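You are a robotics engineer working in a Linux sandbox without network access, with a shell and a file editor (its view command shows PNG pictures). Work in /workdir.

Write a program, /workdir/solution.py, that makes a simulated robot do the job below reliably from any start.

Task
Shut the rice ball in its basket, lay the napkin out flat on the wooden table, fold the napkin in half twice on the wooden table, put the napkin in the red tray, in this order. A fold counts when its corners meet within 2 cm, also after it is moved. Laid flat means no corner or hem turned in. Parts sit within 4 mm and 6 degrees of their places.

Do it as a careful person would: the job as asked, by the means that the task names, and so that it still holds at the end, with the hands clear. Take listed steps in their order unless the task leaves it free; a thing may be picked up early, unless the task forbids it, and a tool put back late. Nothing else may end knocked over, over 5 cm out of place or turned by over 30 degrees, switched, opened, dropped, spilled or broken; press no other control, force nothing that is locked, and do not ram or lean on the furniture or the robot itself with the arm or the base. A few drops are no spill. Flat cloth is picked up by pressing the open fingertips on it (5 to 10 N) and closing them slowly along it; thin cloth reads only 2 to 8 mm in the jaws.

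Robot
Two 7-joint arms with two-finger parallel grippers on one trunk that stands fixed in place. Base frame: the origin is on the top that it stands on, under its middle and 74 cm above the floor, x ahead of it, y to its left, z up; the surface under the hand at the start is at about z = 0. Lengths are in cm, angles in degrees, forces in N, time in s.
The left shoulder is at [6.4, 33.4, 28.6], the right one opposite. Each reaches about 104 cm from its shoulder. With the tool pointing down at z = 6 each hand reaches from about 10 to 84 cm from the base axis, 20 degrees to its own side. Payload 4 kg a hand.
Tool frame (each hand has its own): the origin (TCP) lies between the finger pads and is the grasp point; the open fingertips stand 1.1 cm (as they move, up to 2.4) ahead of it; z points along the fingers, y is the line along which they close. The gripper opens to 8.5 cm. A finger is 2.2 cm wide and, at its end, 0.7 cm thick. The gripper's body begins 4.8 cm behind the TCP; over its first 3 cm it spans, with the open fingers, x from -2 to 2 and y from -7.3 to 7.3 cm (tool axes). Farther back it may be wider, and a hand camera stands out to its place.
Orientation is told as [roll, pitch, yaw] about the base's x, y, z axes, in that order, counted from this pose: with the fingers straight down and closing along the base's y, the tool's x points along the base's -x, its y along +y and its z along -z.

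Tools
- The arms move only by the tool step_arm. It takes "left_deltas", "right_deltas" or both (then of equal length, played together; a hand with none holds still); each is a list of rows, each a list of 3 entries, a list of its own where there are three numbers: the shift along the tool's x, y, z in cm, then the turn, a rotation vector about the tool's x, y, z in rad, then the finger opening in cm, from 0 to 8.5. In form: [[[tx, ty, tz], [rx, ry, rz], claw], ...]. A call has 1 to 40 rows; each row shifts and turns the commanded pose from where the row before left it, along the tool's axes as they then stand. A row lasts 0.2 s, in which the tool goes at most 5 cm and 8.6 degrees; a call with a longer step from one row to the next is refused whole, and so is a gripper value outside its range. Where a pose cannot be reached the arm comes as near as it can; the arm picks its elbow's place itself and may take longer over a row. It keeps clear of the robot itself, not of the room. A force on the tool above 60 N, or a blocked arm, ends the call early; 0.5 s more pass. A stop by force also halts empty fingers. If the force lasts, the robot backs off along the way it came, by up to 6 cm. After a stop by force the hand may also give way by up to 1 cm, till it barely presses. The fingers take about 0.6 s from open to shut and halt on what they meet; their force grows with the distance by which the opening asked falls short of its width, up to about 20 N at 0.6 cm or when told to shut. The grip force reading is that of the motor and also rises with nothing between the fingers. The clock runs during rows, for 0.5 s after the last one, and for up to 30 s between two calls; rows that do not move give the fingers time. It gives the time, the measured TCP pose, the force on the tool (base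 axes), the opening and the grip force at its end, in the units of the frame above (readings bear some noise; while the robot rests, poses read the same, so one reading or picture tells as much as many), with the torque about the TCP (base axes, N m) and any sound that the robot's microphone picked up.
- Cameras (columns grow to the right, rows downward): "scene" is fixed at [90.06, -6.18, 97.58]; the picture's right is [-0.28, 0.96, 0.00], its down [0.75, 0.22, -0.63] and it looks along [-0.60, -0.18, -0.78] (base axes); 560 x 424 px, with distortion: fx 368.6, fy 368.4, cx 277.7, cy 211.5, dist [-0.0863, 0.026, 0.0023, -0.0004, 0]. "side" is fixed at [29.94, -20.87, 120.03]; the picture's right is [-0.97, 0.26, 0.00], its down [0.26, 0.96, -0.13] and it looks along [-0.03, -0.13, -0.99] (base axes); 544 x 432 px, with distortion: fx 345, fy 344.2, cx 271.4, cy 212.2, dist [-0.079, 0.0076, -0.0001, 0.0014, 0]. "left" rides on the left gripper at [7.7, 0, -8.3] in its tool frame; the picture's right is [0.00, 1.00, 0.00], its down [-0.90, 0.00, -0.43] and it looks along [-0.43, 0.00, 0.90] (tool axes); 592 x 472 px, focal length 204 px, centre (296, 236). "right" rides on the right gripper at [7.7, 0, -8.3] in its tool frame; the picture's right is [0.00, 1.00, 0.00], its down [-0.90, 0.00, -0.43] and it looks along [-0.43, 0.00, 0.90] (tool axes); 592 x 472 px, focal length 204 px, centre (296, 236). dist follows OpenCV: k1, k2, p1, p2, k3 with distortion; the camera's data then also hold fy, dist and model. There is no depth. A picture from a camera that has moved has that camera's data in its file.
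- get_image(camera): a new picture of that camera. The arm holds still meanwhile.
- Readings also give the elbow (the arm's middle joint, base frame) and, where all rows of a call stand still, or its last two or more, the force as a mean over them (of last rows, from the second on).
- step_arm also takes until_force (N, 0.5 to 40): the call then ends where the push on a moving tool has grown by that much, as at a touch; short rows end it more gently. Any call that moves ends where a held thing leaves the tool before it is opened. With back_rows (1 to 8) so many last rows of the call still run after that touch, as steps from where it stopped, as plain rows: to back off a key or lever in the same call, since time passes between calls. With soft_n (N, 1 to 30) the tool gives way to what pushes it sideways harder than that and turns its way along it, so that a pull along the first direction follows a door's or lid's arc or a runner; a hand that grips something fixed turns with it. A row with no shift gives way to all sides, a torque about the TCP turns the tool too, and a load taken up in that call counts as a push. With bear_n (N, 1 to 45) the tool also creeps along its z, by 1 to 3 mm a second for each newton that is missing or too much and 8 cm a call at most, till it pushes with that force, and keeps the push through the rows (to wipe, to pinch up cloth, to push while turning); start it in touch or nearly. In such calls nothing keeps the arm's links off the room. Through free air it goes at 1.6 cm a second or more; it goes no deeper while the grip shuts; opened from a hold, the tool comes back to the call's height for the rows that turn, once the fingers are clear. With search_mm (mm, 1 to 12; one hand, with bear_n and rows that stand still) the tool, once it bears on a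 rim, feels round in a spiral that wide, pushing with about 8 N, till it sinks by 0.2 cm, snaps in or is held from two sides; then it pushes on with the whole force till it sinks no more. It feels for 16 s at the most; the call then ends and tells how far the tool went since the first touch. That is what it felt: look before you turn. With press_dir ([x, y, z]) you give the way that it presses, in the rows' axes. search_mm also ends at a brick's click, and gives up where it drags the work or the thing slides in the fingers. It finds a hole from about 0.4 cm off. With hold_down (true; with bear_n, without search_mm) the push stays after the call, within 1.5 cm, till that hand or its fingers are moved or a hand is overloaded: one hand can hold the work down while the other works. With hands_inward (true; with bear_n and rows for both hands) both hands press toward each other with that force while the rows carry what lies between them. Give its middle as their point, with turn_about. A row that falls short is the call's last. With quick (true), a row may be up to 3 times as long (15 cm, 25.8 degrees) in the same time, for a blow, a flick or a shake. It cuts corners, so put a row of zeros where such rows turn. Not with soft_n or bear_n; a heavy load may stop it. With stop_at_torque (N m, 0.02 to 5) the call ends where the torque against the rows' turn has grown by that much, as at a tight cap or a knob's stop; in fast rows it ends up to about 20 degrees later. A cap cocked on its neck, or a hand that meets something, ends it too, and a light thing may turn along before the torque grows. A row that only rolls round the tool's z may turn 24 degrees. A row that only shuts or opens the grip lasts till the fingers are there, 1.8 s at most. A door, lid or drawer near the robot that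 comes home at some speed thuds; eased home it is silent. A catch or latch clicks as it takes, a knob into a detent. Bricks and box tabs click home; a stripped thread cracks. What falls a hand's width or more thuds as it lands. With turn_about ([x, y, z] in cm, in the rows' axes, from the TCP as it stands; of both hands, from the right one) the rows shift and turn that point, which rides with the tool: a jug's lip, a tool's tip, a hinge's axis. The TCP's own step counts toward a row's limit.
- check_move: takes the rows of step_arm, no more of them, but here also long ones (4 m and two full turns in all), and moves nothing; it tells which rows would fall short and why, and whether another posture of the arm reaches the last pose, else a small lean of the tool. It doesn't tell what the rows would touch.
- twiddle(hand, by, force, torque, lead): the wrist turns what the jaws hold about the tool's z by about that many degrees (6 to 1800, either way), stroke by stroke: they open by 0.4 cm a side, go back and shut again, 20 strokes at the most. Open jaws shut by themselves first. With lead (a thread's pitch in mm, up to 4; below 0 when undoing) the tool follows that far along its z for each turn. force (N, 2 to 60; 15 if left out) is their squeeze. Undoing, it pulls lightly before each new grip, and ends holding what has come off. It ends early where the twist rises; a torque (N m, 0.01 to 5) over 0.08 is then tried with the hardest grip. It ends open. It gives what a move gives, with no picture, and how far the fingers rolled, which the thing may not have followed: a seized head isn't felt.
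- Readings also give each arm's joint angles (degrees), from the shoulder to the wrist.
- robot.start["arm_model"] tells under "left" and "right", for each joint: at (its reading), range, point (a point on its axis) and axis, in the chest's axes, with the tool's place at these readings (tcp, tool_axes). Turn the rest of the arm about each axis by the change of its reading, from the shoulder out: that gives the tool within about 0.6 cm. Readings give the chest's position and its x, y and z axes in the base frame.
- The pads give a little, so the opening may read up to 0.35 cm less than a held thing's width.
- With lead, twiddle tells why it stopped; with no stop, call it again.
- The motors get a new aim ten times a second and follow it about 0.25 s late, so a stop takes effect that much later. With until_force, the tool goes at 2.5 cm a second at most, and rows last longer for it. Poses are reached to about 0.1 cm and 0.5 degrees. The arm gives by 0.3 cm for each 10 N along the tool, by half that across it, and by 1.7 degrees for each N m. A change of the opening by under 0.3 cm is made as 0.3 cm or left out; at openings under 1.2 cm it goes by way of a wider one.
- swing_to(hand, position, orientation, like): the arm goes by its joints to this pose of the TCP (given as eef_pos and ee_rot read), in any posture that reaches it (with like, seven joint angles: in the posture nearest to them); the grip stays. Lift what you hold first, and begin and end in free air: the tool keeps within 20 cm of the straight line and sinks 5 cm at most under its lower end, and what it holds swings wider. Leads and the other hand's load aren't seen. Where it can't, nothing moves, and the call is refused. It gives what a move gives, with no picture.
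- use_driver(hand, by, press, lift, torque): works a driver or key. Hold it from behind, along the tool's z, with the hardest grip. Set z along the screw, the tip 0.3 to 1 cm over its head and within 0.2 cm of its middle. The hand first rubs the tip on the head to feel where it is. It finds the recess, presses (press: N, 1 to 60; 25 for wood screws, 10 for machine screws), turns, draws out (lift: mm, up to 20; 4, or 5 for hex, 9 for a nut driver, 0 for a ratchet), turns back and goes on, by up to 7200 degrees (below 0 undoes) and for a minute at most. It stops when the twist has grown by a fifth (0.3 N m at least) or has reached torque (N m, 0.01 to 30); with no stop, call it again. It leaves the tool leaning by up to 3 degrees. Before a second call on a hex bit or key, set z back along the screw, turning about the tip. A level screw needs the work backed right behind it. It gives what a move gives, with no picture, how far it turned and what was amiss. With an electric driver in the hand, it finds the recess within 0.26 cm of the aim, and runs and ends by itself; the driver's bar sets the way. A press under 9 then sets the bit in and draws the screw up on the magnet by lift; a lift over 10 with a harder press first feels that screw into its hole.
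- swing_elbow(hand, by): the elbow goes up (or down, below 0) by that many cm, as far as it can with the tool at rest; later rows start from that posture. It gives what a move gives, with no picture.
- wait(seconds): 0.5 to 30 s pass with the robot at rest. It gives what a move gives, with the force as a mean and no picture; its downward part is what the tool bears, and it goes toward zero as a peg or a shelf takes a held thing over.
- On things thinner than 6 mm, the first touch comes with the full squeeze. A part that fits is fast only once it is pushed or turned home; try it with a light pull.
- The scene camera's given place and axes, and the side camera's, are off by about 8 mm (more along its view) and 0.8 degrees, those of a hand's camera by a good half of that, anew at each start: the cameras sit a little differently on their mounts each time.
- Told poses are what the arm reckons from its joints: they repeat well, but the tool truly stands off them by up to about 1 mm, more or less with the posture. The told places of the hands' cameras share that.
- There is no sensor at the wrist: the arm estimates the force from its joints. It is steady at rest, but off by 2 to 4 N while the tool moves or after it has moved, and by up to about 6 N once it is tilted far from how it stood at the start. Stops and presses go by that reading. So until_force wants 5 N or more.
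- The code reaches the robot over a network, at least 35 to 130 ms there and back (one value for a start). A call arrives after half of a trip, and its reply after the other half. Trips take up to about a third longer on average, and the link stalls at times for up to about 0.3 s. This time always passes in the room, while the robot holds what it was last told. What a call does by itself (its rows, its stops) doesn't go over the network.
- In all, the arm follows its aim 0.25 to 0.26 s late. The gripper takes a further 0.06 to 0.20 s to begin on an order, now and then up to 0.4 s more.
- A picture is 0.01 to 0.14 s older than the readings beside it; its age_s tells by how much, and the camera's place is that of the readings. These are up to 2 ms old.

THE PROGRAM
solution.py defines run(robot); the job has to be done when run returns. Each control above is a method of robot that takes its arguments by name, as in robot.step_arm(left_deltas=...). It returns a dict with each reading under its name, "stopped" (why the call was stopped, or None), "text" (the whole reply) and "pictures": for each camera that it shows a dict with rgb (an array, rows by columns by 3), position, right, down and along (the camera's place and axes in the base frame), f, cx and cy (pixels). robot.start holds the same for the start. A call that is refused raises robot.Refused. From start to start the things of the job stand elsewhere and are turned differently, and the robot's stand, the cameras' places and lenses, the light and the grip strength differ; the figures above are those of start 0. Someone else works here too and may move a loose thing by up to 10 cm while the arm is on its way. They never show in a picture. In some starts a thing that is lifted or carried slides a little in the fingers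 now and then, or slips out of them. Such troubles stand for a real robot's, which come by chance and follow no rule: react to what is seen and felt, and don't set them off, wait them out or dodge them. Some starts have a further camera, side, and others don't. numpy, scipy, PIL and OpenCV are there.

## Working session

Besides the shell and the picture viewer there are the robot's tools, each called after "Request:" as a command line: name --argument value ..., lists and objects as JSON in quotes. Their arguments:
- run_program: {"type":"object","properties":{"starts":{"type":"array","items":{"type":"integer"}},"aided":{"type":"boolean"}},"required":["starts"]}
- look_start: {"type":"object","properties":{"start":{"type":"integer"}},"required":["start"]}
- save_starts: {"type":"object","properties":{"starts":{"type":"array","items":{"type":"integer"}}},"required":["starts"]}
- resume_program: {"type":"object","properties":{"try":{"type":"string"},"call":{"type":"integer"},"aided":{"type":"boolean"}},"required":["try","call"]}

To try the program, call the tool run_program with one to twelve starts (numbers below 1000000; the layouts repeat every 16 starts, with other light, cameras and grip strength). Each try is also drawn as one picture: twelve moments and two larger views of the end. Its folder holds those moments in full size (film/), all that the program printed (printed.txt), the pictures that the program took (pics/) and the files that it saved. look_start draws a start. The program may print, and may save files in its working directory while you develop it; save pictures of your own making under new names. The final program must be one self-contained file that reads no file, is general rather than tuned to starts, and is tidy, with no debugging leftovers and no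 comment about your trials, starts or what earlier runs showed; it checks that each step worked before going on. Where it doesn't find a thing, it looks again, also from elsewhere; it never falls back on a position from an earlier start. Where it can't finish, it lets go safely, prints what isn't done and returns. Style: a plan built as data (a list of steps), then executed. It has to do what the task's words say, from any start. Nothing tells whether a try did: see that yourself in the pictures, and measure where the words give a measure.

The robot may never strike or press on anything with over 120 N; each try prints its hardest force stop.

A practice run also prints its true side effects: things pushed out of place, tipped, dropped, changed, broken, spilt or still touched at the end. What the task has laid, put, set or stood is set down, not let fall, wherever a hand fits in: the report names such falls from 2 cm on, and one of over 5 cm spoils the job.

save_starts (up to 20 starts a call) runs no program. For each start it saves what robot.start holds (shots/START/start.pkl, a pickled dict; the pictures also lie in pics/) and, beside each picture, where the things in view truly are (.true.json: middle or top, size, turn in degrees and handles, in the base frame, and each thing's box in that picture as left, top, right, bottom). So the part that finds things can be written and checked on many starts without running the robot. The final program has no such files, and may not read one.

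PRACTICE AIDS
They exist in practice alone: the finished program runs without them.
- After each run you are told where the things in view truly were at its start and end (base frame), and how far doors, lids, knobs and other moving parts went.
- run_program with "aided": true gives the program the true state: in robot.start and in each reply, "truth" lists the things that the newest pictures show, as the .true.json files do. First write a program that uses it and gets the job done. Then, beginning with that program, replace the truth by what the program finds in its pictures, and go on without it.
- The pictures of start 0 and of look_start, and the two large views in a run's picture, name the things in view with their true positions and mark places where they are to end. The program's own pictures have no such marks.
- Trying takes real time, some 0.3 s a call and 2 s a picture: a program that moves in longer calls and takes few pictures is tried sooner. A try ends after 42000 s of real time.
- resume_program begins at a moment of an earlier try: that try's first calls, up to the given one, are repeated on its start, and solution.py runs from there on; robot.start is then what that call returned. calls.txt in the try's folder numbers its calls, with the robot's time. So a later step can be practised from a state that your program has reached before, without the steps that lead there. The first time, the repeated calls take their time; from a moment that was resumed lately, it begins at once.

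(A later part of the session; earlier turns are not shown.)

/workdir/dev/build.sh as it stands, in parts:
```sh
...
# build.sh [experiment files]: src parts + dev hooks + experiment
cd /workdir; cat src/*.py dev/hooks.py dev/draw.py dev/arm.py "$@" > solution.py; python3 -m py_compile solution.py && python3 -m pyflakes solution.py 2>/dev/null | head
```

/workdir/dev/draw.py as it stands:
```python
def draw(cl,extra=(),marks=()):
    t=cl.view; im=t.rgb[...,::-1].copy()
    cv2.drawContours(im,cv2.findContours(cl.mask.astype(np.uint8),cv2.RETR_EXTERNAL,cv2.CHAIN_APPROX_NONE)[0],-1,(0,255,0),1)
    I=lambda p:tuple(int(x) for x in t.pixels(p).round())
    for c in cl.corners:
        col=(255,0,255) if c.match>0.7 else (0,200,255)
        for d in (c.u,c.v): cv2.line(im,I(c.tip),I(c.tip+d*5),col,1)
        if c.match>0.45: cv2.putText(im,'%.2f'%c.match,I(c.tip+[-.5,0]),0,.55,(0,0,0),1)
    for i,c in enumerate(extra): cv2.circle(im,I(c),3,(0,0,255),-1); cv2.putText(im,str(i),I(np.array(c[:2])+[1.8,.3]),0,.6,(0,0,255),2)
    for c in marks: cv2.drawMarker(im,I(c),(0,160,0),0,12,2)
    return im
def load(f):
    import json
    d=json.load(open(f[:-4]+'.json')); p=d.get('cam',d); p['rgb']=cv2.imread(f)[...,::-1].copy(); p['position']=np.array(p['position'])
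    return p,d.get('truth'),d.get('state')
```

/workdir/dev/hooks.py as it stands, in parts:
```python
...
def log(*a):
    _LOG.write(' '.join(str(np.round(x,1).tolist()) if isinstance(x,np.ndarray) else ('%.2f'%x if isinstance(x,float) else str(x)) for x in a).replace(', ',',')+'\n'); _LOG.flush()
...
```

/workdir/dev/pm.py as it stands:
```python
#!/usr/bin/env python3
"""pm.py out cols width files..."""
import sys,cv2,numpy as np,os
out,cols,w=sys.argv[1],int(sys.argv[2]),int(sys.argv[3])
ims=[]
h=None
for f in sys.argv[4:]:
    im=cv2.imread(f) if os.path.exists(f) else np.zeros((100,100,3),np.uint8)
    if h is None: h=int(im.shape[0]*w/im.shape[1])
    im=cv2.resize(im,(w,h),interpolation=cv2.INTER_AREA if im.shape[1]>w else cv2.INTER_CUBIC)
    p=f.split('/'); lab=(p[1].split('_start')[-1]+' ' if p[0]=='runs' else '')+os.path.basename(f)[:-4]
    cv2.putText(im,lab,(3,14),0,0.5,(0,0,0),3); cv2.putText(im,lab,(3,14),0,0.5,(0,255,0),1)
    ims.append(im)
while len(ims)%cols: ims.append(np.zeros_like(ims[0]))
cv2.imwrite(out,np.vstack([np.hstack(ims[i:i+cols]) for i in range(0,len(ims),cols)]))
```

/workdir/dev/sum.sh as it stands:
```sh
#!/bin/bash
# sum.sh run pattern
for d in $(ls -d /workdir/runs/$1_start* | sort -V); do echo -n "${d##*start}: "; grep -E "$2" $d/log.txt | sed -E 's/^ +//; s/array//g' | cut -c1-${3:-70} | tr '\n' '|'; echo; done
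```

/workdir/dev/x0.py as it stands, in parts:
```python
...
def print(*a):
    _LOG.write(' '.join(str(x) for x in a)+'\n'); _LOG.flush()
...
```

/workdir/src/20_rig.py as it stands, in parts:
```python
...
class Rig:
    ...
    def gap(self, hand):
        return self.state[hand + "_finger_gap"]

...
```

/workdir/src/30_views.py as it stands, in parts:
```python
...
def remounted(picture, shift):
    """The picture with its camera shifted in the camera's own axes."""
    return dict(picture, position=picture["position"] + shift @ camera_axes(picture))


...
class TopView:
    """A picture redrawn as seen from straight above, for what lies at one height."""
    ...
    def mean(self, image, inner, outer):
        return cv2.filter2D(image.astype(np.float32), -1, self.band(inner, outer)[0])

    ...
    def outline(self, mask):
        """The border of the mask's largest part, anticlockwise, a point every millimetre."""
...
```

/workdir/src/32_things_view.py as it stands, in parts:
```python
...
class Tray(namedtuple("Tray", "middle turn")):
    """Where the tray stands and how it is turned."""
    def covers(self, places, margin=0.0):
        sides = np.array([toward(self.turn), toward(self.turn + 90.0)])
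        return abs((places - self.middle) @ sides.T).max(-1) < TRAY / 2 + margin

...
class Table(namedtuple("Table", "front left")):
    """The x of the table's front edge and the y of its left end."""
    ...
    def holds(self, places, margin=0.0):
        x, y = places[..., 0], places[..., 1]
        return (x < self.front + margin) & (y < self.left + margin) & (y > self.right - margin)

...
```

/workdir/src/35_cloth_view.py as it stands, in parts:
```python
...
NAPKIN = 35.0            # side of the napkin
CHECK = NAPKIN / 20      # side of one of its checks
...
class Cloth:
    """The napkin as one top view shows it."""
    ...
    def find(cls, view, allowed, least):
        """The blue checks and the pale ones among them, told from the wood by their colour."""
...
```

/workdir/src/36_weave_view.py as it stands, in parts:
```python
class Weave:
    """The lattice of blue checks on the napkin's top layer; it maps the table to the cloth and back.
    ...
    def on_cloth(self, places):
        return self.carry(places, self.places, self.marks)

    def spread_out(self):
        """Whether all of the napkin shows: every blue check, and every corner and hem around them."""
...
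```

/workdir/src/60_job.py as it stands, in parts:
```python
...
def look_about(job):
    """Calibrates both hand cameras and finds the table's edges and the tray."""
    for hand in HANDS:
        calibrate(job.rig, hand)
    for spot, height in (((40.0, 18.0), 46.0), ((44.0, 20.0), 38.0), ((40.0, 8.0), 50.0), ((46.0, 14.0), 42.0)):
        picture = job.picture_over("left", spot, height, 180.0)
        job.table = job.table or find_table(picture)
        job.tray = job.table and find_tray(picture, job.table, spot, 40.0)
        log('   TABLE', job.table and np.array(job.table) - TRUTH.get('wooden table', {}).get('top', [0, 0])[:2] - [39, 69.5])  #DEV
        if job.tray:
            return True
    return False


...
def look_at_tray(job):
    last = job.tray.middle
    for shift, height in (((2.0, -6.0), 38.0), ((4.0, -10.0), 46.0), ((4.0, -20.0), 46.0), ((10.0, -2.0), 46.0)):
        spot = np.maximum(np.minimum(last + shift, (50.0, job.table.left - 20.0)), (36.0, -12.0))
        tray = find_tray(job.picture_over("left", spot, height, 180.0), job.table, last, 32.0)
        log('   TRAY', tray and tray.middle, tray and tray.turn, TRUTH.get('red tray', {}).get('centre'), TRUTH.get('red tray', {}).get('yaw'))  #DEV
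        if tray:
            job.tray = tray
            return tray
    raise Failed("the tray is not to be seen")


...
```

```bash
cd /workdir && dev/sum.sh 044 "MISS|SIDES|ERR" 90 | grep -E "MISS"; grep -h "!!" runs/044_start*/log.txt | sed -E 's/.*!! //; s/[0-9]+(\.[0-9]+)?/N/g' | cut -c1-100 | sort | uniq -c | sort -rn | head; sed -i 's/runs\/042/runs\/044/' dev/t11.py; python3 dev/t11.py
```

```text
114: ERR [0.3,0.3]|SIDES [34.9,34.9] [19.2,14.8] fill 1.114|MISS  [5.6,7.4,29.9,35.0,35.2,39.9] top 3.10 open 0.53|
115: ERR [0.1,1.4]|SIDES [35.4,35.7] [17.7,17.7] fill 1.013|MISS  [0.6,0.6,35.0,35.4,35.5,35.9] top 1.20 open 0.51|MISS swept [0.6,0.8,1.0,8.2,8.4,8.7] top 2.30 open 0.26|SIDES [17.6,17.5] [17.6,17.5] fill 1.034|MISS  [0.6,0.7,0.8,8.0,8.1,8.5] top 2.40 open 0.25|MISS tray [0.1,1.8,1.8,12.5,12.6,13.6] top 2.90 open 0.24|
117: ERR [0.1,0.8]|SIDES [34.7,36.0] [17.6,17.4] fill 1.037|MISS  [0.4,1.2,35.0,35.1,35.1,35.2] top 1.30 open 0.51|MISS swept [0.6,0.9,1.3,2.4,2.5,2.9] top 2.50 open 0.26|SIDES [17.6,17.1] [18.2,17.4] fill 1.037|MISS  [0.5,0.9,1.2,1.4,1.8,2.3] top 2.30 open 0.25|MISS tray [0.7,1.3,1.5,2.0,2.2,2.6] top 3.30 open 0.24|
118: ERR [0.3,1.6]|SIDES [34.9,35.4] [17.6,17.8] fill 1.018|MISS  [0.4,0.5,34.9,35.3,35.3,35.7] top 0.90 open 0.51|MISS swept [0.4,0.9,1.8,1.9,2.6,2.7] top 2.00 open 0.26|SIDES [17.6,17.9] [18.2,17.0] fill 1.040|MISS  [0.4,0.5,0.6,1.5,1.6,1.7] top 2.20 open 0.26|MISS tray [0.7,0.8,1.2,19.3,19.3,19.9] top 2.90 open 0.23|
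120: ERR [0.6,2.1]|SIDES [35.2,35.7] [17.5,17.6] fill 1.016|MISS  [0.4,1.9,35.3,35.3,35.4,35.4] top 2.00 open 0.50|MISS swept [0.4,0.4,0.5,1.4,1.5,1.6] top 1.60 open 0.26|SIDES [17.4,17.1] [17.3,17.4] fill 1.054|MISS  [0.4,0.4,0.5,1.3,1.4,1.6] top 1.60 open 0.26|MISS tray [0.1,0.2,0.3,0.8,0.9,0.9] top 2.50 open 0.25|
122: ERR [0.0,0.6]|SIDES [34.3,35.7] [17.7,17.8] fill 1.027|MISS  [0.7,0.9,34.6,35.0,35.4,35.8] top 1.10 open 0.51|MISS swept [0.4,0.6,2.1,2.2,2.2,2.4] top 2.30 open 0.25|SIDES [17.2,17.2] [17.6,17.4] fill 1.046|MISS  [0.2,0.6,1.2,1.3,1.4,1.4] top 1.50 open 0.25|MISS tray [1.4,1.6,2.1,19.2,20.5,20.6] top 3.20 open 0.23|
123: ERR [0.2,0.7]|SIDES [35.8,31.7] [18.5,17.0] fill 1.115|MISS  [8.4,12.2,22.1,30.2,33.5,41.4] top 3.30 open 0.54|
     26 stopped in row N (right hand): the force on the tool changed by as much as was asked; the commanded 
     20 stopped in row N (left hand): the force on the tool changed by as much as was asked; the commanded p
     14 right hand out of reach,approached as far as the arm can: row N
      4 left hand out of reach,approached as far as the arm can: row N (row N: the arm would meet the other 
      2 right hand out of reach,approached as far as the arm can: row N (row N: joint N at its end (N is at 
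      1 the right tool went since the first touch: [N,-N,-N]
      1 stopped in row N (right hand): the held thing left the tool; the commanded pose is now the measured 
      1 heard: thud / stopped in row N (right hand): the held thing left the tool; the commanded pose is now
626 [-0.0105481  -0.04554568 -0.42459574] 3.486839033818615 2.7347701935478272
```

```bash
cd /workdir && cat > dev/off.py <<'EOF'
"""offline helpers: exec the built solution; iterate logged views"""
import re,glob,json,os,sys
os.chdir('/workdir')
import subprocess
_src=''.join(open(f).read() for f in sorted(glob.glob('src/*.py')))
_src='\n'.join(l for l in _src.split('\n') if not l.rstrip().endswith('#DEV'))
exec(_src); exec(open('dev/draw.py').read())
def events(d):
    """yields (kind, line, last picture file, mounts)"""
    cal={'left':[],'right':[]}; pic=None
    for l in open(d+'/log.txt'):
        m=re.match(r'   CAL (\w+) (\[.*\])',l)
        if m: cal[m[1]].append(np.array(eval(m[2]))/10)
        m=re.match(r'#(\d+) pic (\w+)',l)
        if m: pic=(d+'/p%03d_%s.png'%(int(m[1]),m[2]),m[2])
        yield l,pic,cal
def picture_of(pic,cal):
    p,truth,st=load(pic[0]); h=pic[1]
    if h in cal:
        p=dict(remounted(p,np.mean(cal[h][-2:],0) if cal[h] else np.zeros(3)),gap=st[h+'_finger_gap'])
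    return p,truth,st
def cloth_of(p,truth,half=26.,z=.1,centre=None,tray=True,least=60.):
    tb=truth['wooden table']['top']; table=Table(tb[0]+39,tb[1]+69.5)
    view=TopView(p,truth['napkin']['centre'][:2] if centre is None else centre,half,z); al=table.holds(view.grid,1.0)
    for b in ((6.4,33.4),(6.4,-33.4)): al&=np.linalg.norm(view.grid-b,axis=-1)>7
    if tray: al&=~Tray(np.array(truth['red tray']['centre'][:2]),truth['red tray']['yaw']).covers(view.grid,.7)
    return Cloth.find(view,al,least)
EOF
cat > dev/t13.py <<'EOF'
exec(open('/workdir/dev/off.py').read())
rows=[]
for d in sorted(glob.glob('runs/044_start*')):
    for l,pic,cal in events(d):
        if 'FLAT?' in l and float(l.split()[2])>0.95:
            p,T,st=picture_of(pic,cal); cl=cloth_of(p,T); w=Weave(cl); s=w
            low = s.marks.min(0) - CHECK / 2
            seen = np.percentile(s.on_cloth(cl.outline[::3]), [10, 90], axis=0).mean(0)
            middle = low + NAPKIN / 2 - CHECK * (seen < low + (NAPKIN - CHECK) / 2)
            oc=s.on_cloth(cl.outline[::2])-middle
            # per corner: how far short of the tip along the diagonal; per hem: worst inset
            short=[(35-(oc@k).max())/2**.5 for k in ((1,1),(1,-1),(-1,1),(-1,-1))]
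            inset=17.5-abs(oc).max(1); mid=abs(oc).min(1)<14.5
            o=np.array(T['napkin']['own_corners'])
            print(d[-3:],pic[0][-14:-10],T['napkin']['lies_open'],'A%.3f'%(cl.area/35**2),len(w.marks),np.ptp(w.marks,axis=0),'T' if w.spread_out() else 'F','short',np.round(short,1),'inset %.1f'%inset[mid].max(),'out %.1f'%inset.min(),'z',o[:,2],'sides',np.round(np.linalg.norm(o[:,:2]-np.roll(o[:,:2],1,0),axis=1),1))
EOF
python3 dev/t13.py | awk '$3>=0.95' | sed -E 's/ +/ /g; s/\[ /[/g; s/ \]/]/g; s/\[31.5 31.5\]//' | cut -c1-140
```

```text
112 p229 0.96 A0.996 99  F short [0.5 0.1 1.5 0.2] inset 1.5 out -0.3 z [0.1 0.2 0.1 0.1] sides [35.6 35.4 31.2 34.3]
112 p236 0.98 A0.978 97  F short [0.5 0.1 0.6 0.2] inset 2.7 out -0.3 z [0.1 0.1 0.1 0.1] sides [35.4 35.1 34.4 35.]
112 p263 0.99 A1.000 95  F short [0.4 0.3 1.1 0.] inset 1.8 out -0.4 z [0.1 0.1 0.1 0.1] sides [35.5 35.7 35. 34.8]
112 p270 0.99 A0.989 94  F short [0.4 0.3 1.1 0.1] inset 2.6 out -0.4 z [0.1 0.1 0.1 0.1] sides [35.6 35.7 35. 35.]
113 p119 0.96 A0.972 100  F short [0.1 0.3 0.8 0.2] inset 2.3 out -0.3 z [0.1 1.7 1.9 0.7] sides [34.4 33.9 32.8 34.6]
113 p129 0.96 A0.997 100  F short [0.1 0.2 0.9 0.2] inset 0.3 out -0.3 z [0.1 1.7 1.8 0.7] sides [35.1 33.8 32.4 34.8]
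113 p151 0.98 A1.006 99  F short [0.3 0.2 0.9 0.2] inset 0.8 out -0.2 z [0.1 1.7 1.6 1.4] sides [35. 34.1 33.8 34.5]
113 p158 0.98 A1.020 100  F short [0.2 0. 0.9 0.2] inset 0.2 out -0.2 z [0.1 1.7 1.6 1.3] sides [35.6 34.1 33.4 34.7]
113 p180 0.96 A1.004 99  F short [0.4 0.8 0.8 0.1] inset 0.2 out -0.4 z [0.2 1.7 1.5 1.5] sides [34.2 33.9 33.9 34.]
113 p187 0.99 A1.002 100  F short [0.3 0.8 0.8 0.2] inset 1.2 out -0.3 z [0.1 1.7 1.5 1.6] sides [34.9 34.1 34. 33.9]
113 p202 0.95 A0.985 98  F short [1.9 0.4 0.9 0.8] inset 1.6 out -0.3 z [0.1 1.1 1.6 1.6] sides [34.2 29.9 31.8 33.3]
113 p209 0.99 A0.991 100  F short [0.1 0.6 0.9 0.4] inset 1.7 out -0.3 z [0.1 1.1 1.3 1.5] sides [35.3 34. 33.1 34.]
113 p219 1.0 A1.019 100  F short [0.1 0.3 0.9 0.5] inset 0.4 out -0.3 z [0.1 1. 1.3 1.4] sides [35.5 34.1 33. 34.3]
113 p234 0.95 A0.987 99  F short [0.4 0.2 1. 0.4] inset 0.5 out -0.4 z [0.1 0.8 1.3 0.4] sides [34.5 33.5 33.7 33.2]
113 p241 0.98 A0.995 99  F short [0.4 0.1 1.1 0.3] inset 1.9 out -0.3 z [0.1 0.7 1.2 1.2] sides [34.9 33.8 33.9 34.7]
113 p248 0.99 A0.987 99  F short [0.3 0. 1. 0.3] inset 2.5 out -0.3 z [0.1 0.7 1.2 1.3] sides [35. 34. 33.8 34.7]
113 p266 0.95 A0.980 97  F short [1.1 0.1 0.9 0.9] inset 1.1 out -0.3 z [0.1 0.7 1.9 1.9] sides [35.3 34.1 32.4 32.1]
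113 p275 0.98 A0.988 100  F short [1.1 0.2 0.2 0.6] inset 1.9 out -0.3 z [0.1 0.7 1.3 1.8] sides [35.3 33.9 33.9 34.]
113 p282 1.0 A0.988 100  F short [1.1 0.2 0.1 0.6] inset 1.9 out -0.3 z [0.1 0.7 1.5 1.9] sides [35.2 33.9 33.8 33.8]
114 p119 0.95 A0.978 100  T short [-0.1 0.2 0.3 -0.2] inset 0.4 out -0.3 z [0.7 0.1 0.1 0.1] sides [35.1 35.2 35. 34.3]
114 p179 0.95 A0.986 98  F short [0. -0.1 0.8 0.8] inset 0.9 out -0.3 z [0.1 0.3 0.3 0.7] sides [33.2 33.6 35.2 35.1]
114 p186 0.97 A0.981 96  F short [-0. -0. 0.4 0.8] inset 1.7 out -0.4 z [0.1 0.3 0.3 0.7] sides [34.6 34.1 35.3 34.7]
114 p193 0.97 A0.967 94  F short [-0. -0. 0.6 0.6] inset 2.9 out -0.4 z [0.1 0.2 0.3 0.7] sides [34.7 34.3 35.5 34.6]
115 p118 0.96 A0.967 95  F short [0.4 0.4 -0.1 0.3] inset 1.5 out -0.3 z [0.3 0.1 0.1 0.1] sides [35.4 34.4 34.3 35.1]
115 p137 0.96 A0.990 97  T short [0.4 0.3 0.2 0.5] inset 0.3 out -0.3 z [0.1 0.1 0.1 0.1] sides [34.4 35. 35.4 34.5]
115 p144 0.98 A0.985 93  F short [0.4 0.3 0. 0.5] inset 1.3 out -0.2 z [0.1 0.1 0.1 0.1] sides [35.5 35.3 35.1 35.1]
115 p154 0.97 A1.016 100  T short [0.3 0.3 0.1 0.4] inset 0.2 out -0.3 z [0.1 0.1 0.1 0.1] sides [35.1 35.3 35.6 35.2]
116 p150 0.96 A0.986 100  F short [0.2 0. 0. 1.2] inset 0.4 out -0.4 z [0.8 0.5 0.9 0.1] sides [32.6 34.5 35.3 34.]
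116 p172 0.96 A0.977 99  F short [0.3 0.4 0. 1.6] inset 0.6 out -0.4 z [0.8 0.4 0.9 0.1] sides [33.7 34.5 34.4 32.6]
116 p179 0.96 A0.996 100  F short [0.3 0.2 0.1 1.2] inset 0.5 out -0.3 z [0.8 0.3 0.9 0.1] sides [33.1 34.7 35.2 33.8]
116 p201 0.96 A0.983 99  F short [0.3 0.6 0. 1.7] inset 1.0 out -0.4 z [1.1 0.2 0.7 0.2] sides [33.7 34. 34.7 32.1]
116 p208 0.98 A1.003 100  F short [0.4 0.3 0.1 1.1] inset 0.4 out -0.3 z [1.1 0.1 0.7 0.1] sides [32.6 34.5 35.4 33.7]
116 p230 0.96 A0.986 98  F short [0.2 0.6 0. 2.2] inset 1.9 out -0.3 z [0.8 0.5 0.8 0.9] sides [33.3 34.7 34.5 31.1]
116 p237 0.97 A1.003 100  F short [0.4 0.3 0.1 1.2] inset 0.4 out -0.3 z [0.9 0.1 0.7 0.1] sides [33.2 34.6 35. 33.4]
116 p259 0.96 A0.976 95  F short [0.3 0.5 0.1 2.4] inset 2.0 out -0.4 z [0.9 0.4 0.8 0.9] sides [32.7 34.5 34.7 31.5]
116 p266 0.97 A1.004 99  F short [0.4 0.3 0.1 2.] inset 0.6 out -0.3 z [0.9 0.1 0.6 0.8] sides [32.5 34.7 35.3 32.6]
116 p281 0.95 A0.982 98  F short [0.9 0.9 0. 1.9] inset 1.3 out -0.3 z [0.8 0.1 0.8 0.5] sides [33.6 34.1 34. 31.7]
116 p288 0.97 A0.975 93  F short [0.5 0.5 0. 2.9] inset 2.1 out -0.3 z [0.9 0.1 0.9 1.] sides [32.6 34.3 34.9 31.4]
116 p295 0.99 A1.006 99  F short [0.5 0.3 0.1 2.6] inset 0.9 out -0.3 z [0.9 0.1 0.7 0.9] sides [32. 34.5 35.5 32.9]
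117 p124 0.99 A1.001 97  F short [0.6 0.1 0.3 0.1] inset 1.0 out -0.4 z [1.2 0.1 1.1 0.1] sides [34.8 34.8 34.8 34.4]
117 p134 0.98 A1.020 100  T short [0.6 0.1 0.2 0.2] inset 0.3 out -0.3 z [1.3 0.1 1.1 0.1] sides [35. 34.5 34.8 35.]
118 p118 0.97 A0.984 95  F short [0.2 0.5 0.8 0.1] inset 1.3 out -0.4 z [0.1 0.1 0.2 0.4] sides [35.1 33.3 34.4 35.4]
118 p130 0.98 A1.013 99  T short [0.3 0.3 0.2 0.1] inset 0.1 out -0.3 z [0.1 0.1 0.1 0.4] sides [34.8 35.1 35.3 35.2]
119 p167 0.95 A0.950 90 [28. 31.5] F short [1.9 1.4 -0.8 -0.4] inset 1.9 out -1.9 z [0.6 0.1 0.1 0.9] sides [33.6 33.3 33.1 34.7]
120 p118 0.96 A0.985 96  F short [0.1 0.3 -0. 0.1] inset 1.0 out -0.4 z [0.2 1.3 0.1 0.1] sides [35.2 34.9 35.2 34.8]
120 p128 0.99 A1.006 100  T short [0.1 0.3 -0. 0.1] inset 0.2 out -0.3 z [0.2 1.3 0.1 0.1] sides [35.3 34.6 35.3 35.3]
122 p137 0.98 A0.989 99  F short [0.2 0.3 0.9 0.3] inset 1.2 out -0.4 z [0.1 0.1 0.2 0.1] sides [34.9 33.2 34.9 35.2]
122 p144 0.97 A1.015 100  T short [0.2 0.3 0.6 0.3] inset 0.3 out -0.3 z [0.1 0.1 0.2 0.1] sides [35.4 34.8 35.4 35.2]
123 p137 0.96 A0.993 98  F short [0.4 0.3 -0. 0.7] inset 1.0 out -0.4 z [1.4 0.1 0.1 0.1] sides [33. 34.7 35.4 35.1]
123 p150 0.98 A1.008 100  T short [0.3 0.4 0.1 0.4] inset 0.5 out -0.3 z [1.1 0.1 0.1 0.1] sides [35. 35.2 35.2 35.3]
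```

```bash
cd /workdir && cat > dev/crop.py <<'EOF'
"""crop.py out cols tile  run:start:pic[:half[:dx:dy | cN]] ... : top views with the outline"""
exec(open('/workdir/dev/off.py').read())
out,cols,w=sys.argv[1],int(sys.argv[2]),int(sys.argv[3]); tiles=[]
for a in sys.argv[4:]:
    a=a.split(':'); d='runs/%s_start%s'%(a[0],a[1])
    for l,pic,cal in events(d):
        if pic and int(pic[0].split('/p')[-1][:3])==int(a[2]): break
    p,T,st=picture_of(pic,cal); half=float(a[3]) if len(a)>3 else 22.; oc=np.array(T['napkin']['own_corners'])
    c=oc[int(a[4][1:])][:2] if len(a)>4 else np.array(T['napkin']['centre'][:2])
    if half<12: im=TopView(p,c,half,.2,half*2/w).rgb[...,::-1].copy(); [cv2.circle(im,tuple(int(x) for x in ((o[:2]-c+half)/half/2*w)[::-1]),3,(0,0,255),-1) for o in oc]
    else: im=draw(cloth_of(p,T,half,centre=c,tray=False,least=12.),oc)
    im=cv2.resize(im,(w,w),interpolation=cv2.INTER_AREA); cv2.putText(im,':'.join(a[1:3]),(3,14),0,.5,(0,0,0),3); cv2.putText(im,':'.join(a[1:3]),(3,14),0,.5,(0,255,0),1); tiles.append(im)
while len(tiles)%cols: tiles.append(0*tiles[0])
cv2.imwrite(out,np.vstack([np.hstack(tiles[i:i+cols]) for i in range(0,len(tiles),cols)]))
EOF
python3 dev/crop.py v/a.png 4 430 044:112:263 044:113:282 044:116:295 044:115:144 044:119:167 044:119:220 044:121:128 044:121:160 044:114:231 044:114:270 044:123:225 044:123:247 && echo ok
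```

```text
ok
```

View /workdir/v/a.png

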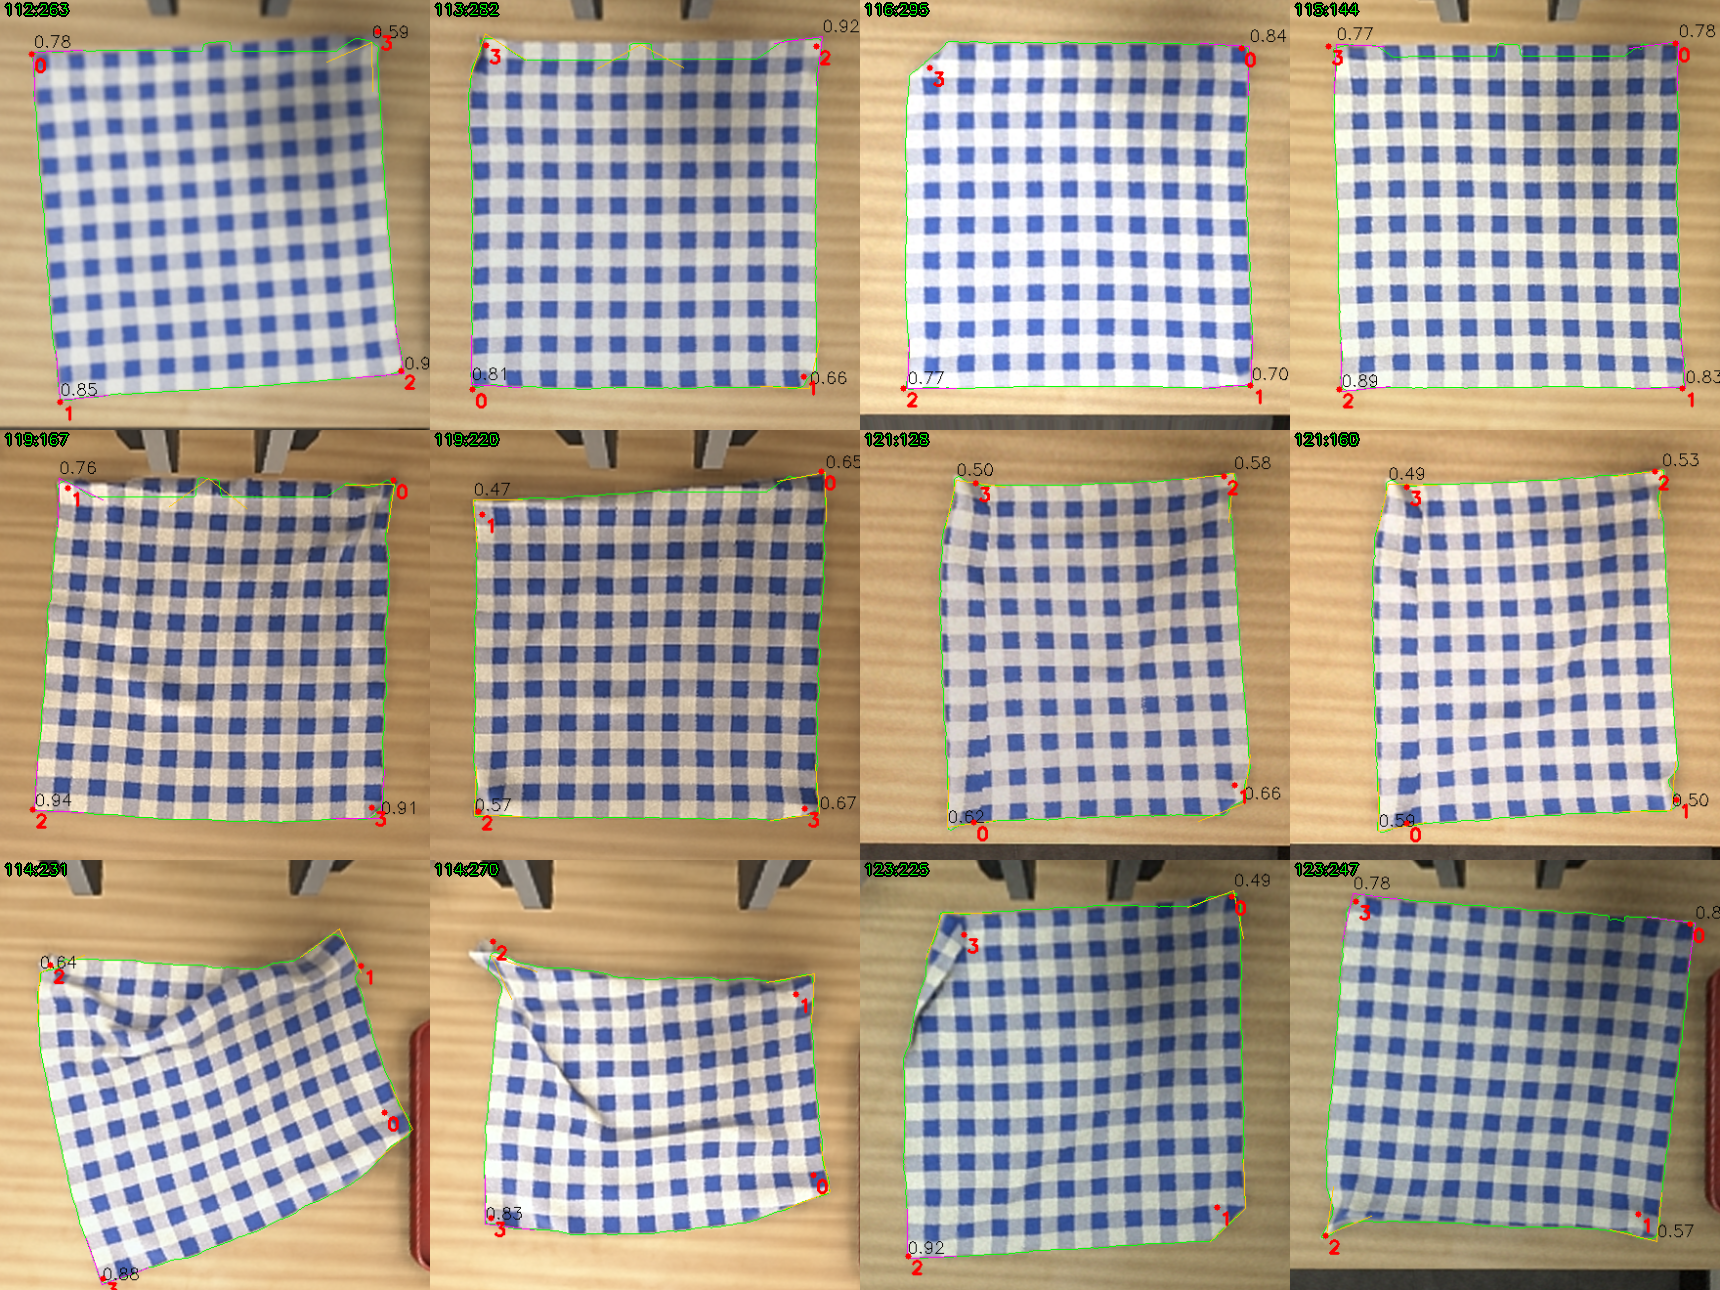

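```bash
cd /workdir && for s in 114 123 115; do echo "== $s"; awk '/STEP lay_out True/{f=1} f{print} /STEP fold_once False|STEP fold_again/{exit}' runs/044_start$s/log.txt | grep -vE "pic |HOVER" | sed -E 's/ el\[[^]]*\] j7=[-0-9]*//g; s/ step_//; s/ t=[0-9.]*//' | grep -E "NAP|PINCH|ERR|MISS|wait" | cut -c1-150; done; for s in 114 123 115 117; do grep -B3 -E "SIDES" runs/044_start$s/log.txt | grep pic; done
```

```text
== 114
   PINCH [0.36,0.21] bias [-0.7,0.9]
   NAP pinched [[16.0,-22.6,0.7],[16.0,9.3,0.1],[51.5,9.0,0.1],[51.3,-22.8,0.1]] 0.89 top 1.80
   ERR [0.3,0.3]
   NAP hung [[17.5,-2.9,0.1],[13.3,7.0,8.2],[47.3,3.6,2.2],[51.3,2.4,2.5]] 0.15 top 19.40
#133 wait 
   NAP laid [[17.5,-3.0,0.1],[12.6,-8.9,0.1],[47.5,-4.6,0.1],[52.5,-6.9,0.1]] 0.52 top 1.80
   NAP v11 [[17.5,-2.9,0.1],[12.6,-8.4,0.1],[47.4,-4.5,0.1],[52.5,-6.9,0.1]] 0.53 top 3.10
   MISS  [5.6,7.4,29.9,35.0,35.2,39.9] top 3.10 open 0.53
== 123
   PINCH [0.16,0.2] bias [-1.7,0.5]
   NAP pinched [[10.6,8.7,1.3],[45.4,11.4,0.1],[47.7,-20.9,0.1],[12.3,-23.6,0.1]] 0.90 top 1.70
   ERR [0.2,0.7]
   NAP hung [[9.7,3.3,9.7],[36.7,5.2,3.1],[45.1,8.1,2.9],[15.9,-9.1,0.1]] 0.28 top 19.70
#164 wait 
   NAP laid [[8.8,-12.0,1.7],[37.5,-4.2,0.6],[49.3,-7.0,0.2],[15.9,-9.2,0.1]] 0.52 top 3.40
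   NAP v14 [[8.3,-12.3,1.9],[37.4,-4.2,0.6],[49.3,-7.0,0.2],[15.9,-9.2,0.1]] 0.54 top 3.30
   MISS  [8.4,12.2,22.1,30.2,33.5,41.4] top 3.30 open 0.54
== 115
   PINCH [0.19,0.26] bias [-0.8,-0.2]
   NAP pinched [[18.1,12.9,0.1],[53.4,13.8,0.1],[53.5,-18.6,0.1],[18.5,-19.6,0.1]] 0.91 top 1.60
   ERR [0.1,1.4]
   NAP hung [[16.0,5.1,1.9],[51.2,6.7,1.7],[50.5,6.2,2.1],[15.8,5.1,2.0]] 0.07 top 19.70
#166 wait 
   NAP laid [[16.0,-3.1,0.6],[51.5,-3.1,0.9],[51.0,-3.4,0.6],[15.5,-3.6,0.6]] 0.48 top 1.80
   NAP v15 [[16.0,-3.1,0.6],[51.4,-3.1,0.9],[51.0,-3.4,0.6],[15.5,-3.5,0.6]] 0.51 top 1.20
   MISS  [0.6,0.6,35.0,35.4,35.5,35.9] top 1.20 open 0.51
   NAP v16 [[16.0,-3.1,0.6],[51.4,-3.1,0.9],[51.0,-3.4,0.6],[15.5,-3.5,0.6]] 0.51 top 1.20
   PINCH [0.35] bias [-0.4]
   NAP pinched [[16.3,-4.2,0.3],[51.2,-3.1,0.9],[50.8,-3.4,0.6],[15.9,-4.9,0.4]] 0.48 top 1.80
   NAP down [[45.1,-4.7,4.7],[51.1,-3.4,0.9],[50.7,-3.6,0.6],[42.3,-7.3,0.9]] 0.26 top 4.70
   NAP opened [[50.4,-3.5,2.3],[51.1,-3.3,0.9],[50.7,-3.6,0.6],[43.6,-8.7,0.6]] 0.26 top 2.40
   NAP swept [[50.8,-3.4,1.6],[51.1,-3.2,0.9],[50.7,-3.5,0.6],[44.7,-9.1,1.2]] 0.26 top 2.30
   MISS swept [0.6,0.8,1.0,8.2,8.4,8.7] top 2.30 open 0.26
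   NAP v17 [[51.3,-3.9,1.4],[51.6,-3.6,0.9],[51.2,-3.9,0.6],[44.9,-8.9,0.9]] 0.25 top 2.40
   MISS  [0.6,0.7,0.8,8.0,8.1,8.5] top 2.40 open 0.25
#140 pic right
#171 pic right
#173 pic right
#190 pic right
#153 pic right
#170 pic right
```

```bash
cd /workdir && for s in 114 123; do awk '/STEP lay_out True/{f=1} f{print} /STEP fold_once/{if(f)exit}' runs/044_start$s/log.txt | grep -E "^#.*(step|swing)" | sed -E 's/ step_//; s/ t=[0-9.]*//' | sed -n 6,11p | cut -c1-230; done; grep -h -B2 -A2 "held thing left" runs/044_start*/log.txt | cut -c1-200; python3 dev/crop.py v/a.png 4 400 044:114:140 044:123:171 044:115:190:12 044:117:170:12; python3 dev/pm.py v/b.png 4 400 runs/044_start115/p19{2,4,6,8}_right.png runs/044_start117/p17{2,4,6,8}_right.png; python3 -c "
import cv2,numpy as np; cv2.imwrite('v/a.png',np.vstack([cv2.imread('v/a.png'),cv2.imread('v/b.png')]))"
```

```text
#127 L [21.3,-1.2,2.5] [0,0,179] g0.39/6 F[1,-1,12] el[12,8,62] j7=-41 R [50.4,-6.9,2.5] [0,0,179] g0.21/41 F[-1,-1,13] el[36,-23,56] j7=-49 
#128 L [21.3,-1.2,2.5] [0,0,179] g0.39/6 F[1,-1,12] el[12,8,62] j7=-41 R [50.4,-6.9,2.5] [0,0,179] g0.21/41 F[0,-1,13] el[36,-23,56] j7=-49 
#129 L [21.2,-1.2,2.6] [0,0,179] g0.36/5 F[1,-1,3] el[12,8,62] j7=-41 R [50.4,-6.9,2.5] [0,0,179] g0.21/41 F[1,0,6] el[36,-23,56] j7=-49 
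#132 L [18.7,4.6,20.7] [0,0,-170] g0.15/41 F[1,-1,0] el[6,27,70] j7=-69 R [48.6,4.4,20.5] [0,0,-170] g0.21/41 F[-1,-1,0] el[31,-20,60] j7=-43 
#134 L [18.6,-19.4,2.8] [0,0,-170] g0.15/40 F[0,1,2] el[7,0,55] j7=-68 R [48.5,-19.6,2.8] [0,0,-171] g0.21/41 F[-1,0,3] el[35,-32,59] j7=-32 
#135 L [18.6,-19.4,2.7] [0,0,-170] g1.44/0 F[0,0,0] el[7,0,55] j7=-68 R [48.5,-19.6,2.8] [0,0,-171] g1.47/0 F[0,1,1] el[35,-32,59] j7=-32 
#158 L [19.6,2.4,2.5] [0,0,-177] g0.28/4 F[1,0,12] el[18,13,63] j7=-84 R [44.6,-4.9,2.5] [0,1,-176] g0.20/37 F[-1,-1,13] el[30,-17,59] j7=-36 
#159 L [19.6,2.4,2.5] [0,0,-177] g0.28/4 F[1,0,12] el[18,13,63] j7=-84 R [44.6,-4.9,2.5] [0,1,-176] g0.20/37 F[-1,-1,11] el[30,-17,59] j7=-36 
#160 L [19.6,2.4,2.5] [0,0,-177] g0.16/36 F[1,-1,3] el[18,13,63] j7=-84 R [44.6,-4.9,2.5] [0,0,-176] g0.20/36 F[-1,-1,2] el[30,-17,59] j7=-36 
#163 L [15.4,4.5,20.7] [0,0,-161] g0.16/37 F[0,0,0] el[9,29,70] j7=-94 R [41.6,4.4,20.5] [0,0,-160] g0.20/37 F[0,0,0] el[24,-18,64] j7=-30 
#165 L [15.2,-19.7,3.0] [0,0,-161] g0.16/36 F[0,0,-1] el[15,3,56] j7=-108 R [41.7,-19.6,2.8] [0,0,-160] g0.20/36 F[0,0,0] el[30,-27,62] j7=-9 
#166 L [15.2,-19.7,3.0] [0,0,-161] g1.48/0 F[-1,0,1] el[16,3,56] j7=-108 R [41.7,-19.6,2.8] [0,0,-160] g1.48/0 F[0,0,0] el[30,-27,62] j7=-9 
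#45 t=66.6 step_ R [36.1,-75.1,7.5] [0,0,80] g2.24/27 F[0,3,2] el[25,-54,59] j7=-34 
#46 t=68.4 step_ R [36.0,-75.2,18.0] [0,0,80] g2.19/27 F[0,2,-3] el[23,-50,63] j7=-37 
#47 t=70.2 step_ R [41.9,-55.7,18.4] [0,0,80] g0.00/22 F[0,1,0] el[21,-40,67] j7=-61 !! heard: thud / stopped in row 6 (right hand): the held thing left the tool; the commanded pose is now the measure
#48 pic right
   SEEN basket None
--
#24 pic right
#25 t=38.3 step_ R [45.8,-91.3,4.6] [0,0,110] g7.52/0 F[-1,1,0] el[29,-66,42] j7=-12 
#26 t=40.7 step_ R [45.8,-91.3,4.5] [0,0,110] g5.47/2 F[-1,0,0] el[29,-66,42] j7=-12 !! stopped in row 3 (right hand): the held thing left the tool; the commanded pose is now the measured one
#27 t=41.8 step_ R [45.8,-91.3,4.6] [0,0,110] g5.36/5 F[-1,0,0] el[29,-66,42] j7=-12 
#28 t=43.2 step_ R [45.8,-91.3,4.6] [0,0,110] g5.33/9 F[-1,0,0] el[29,-66,42] j7=-12 
```

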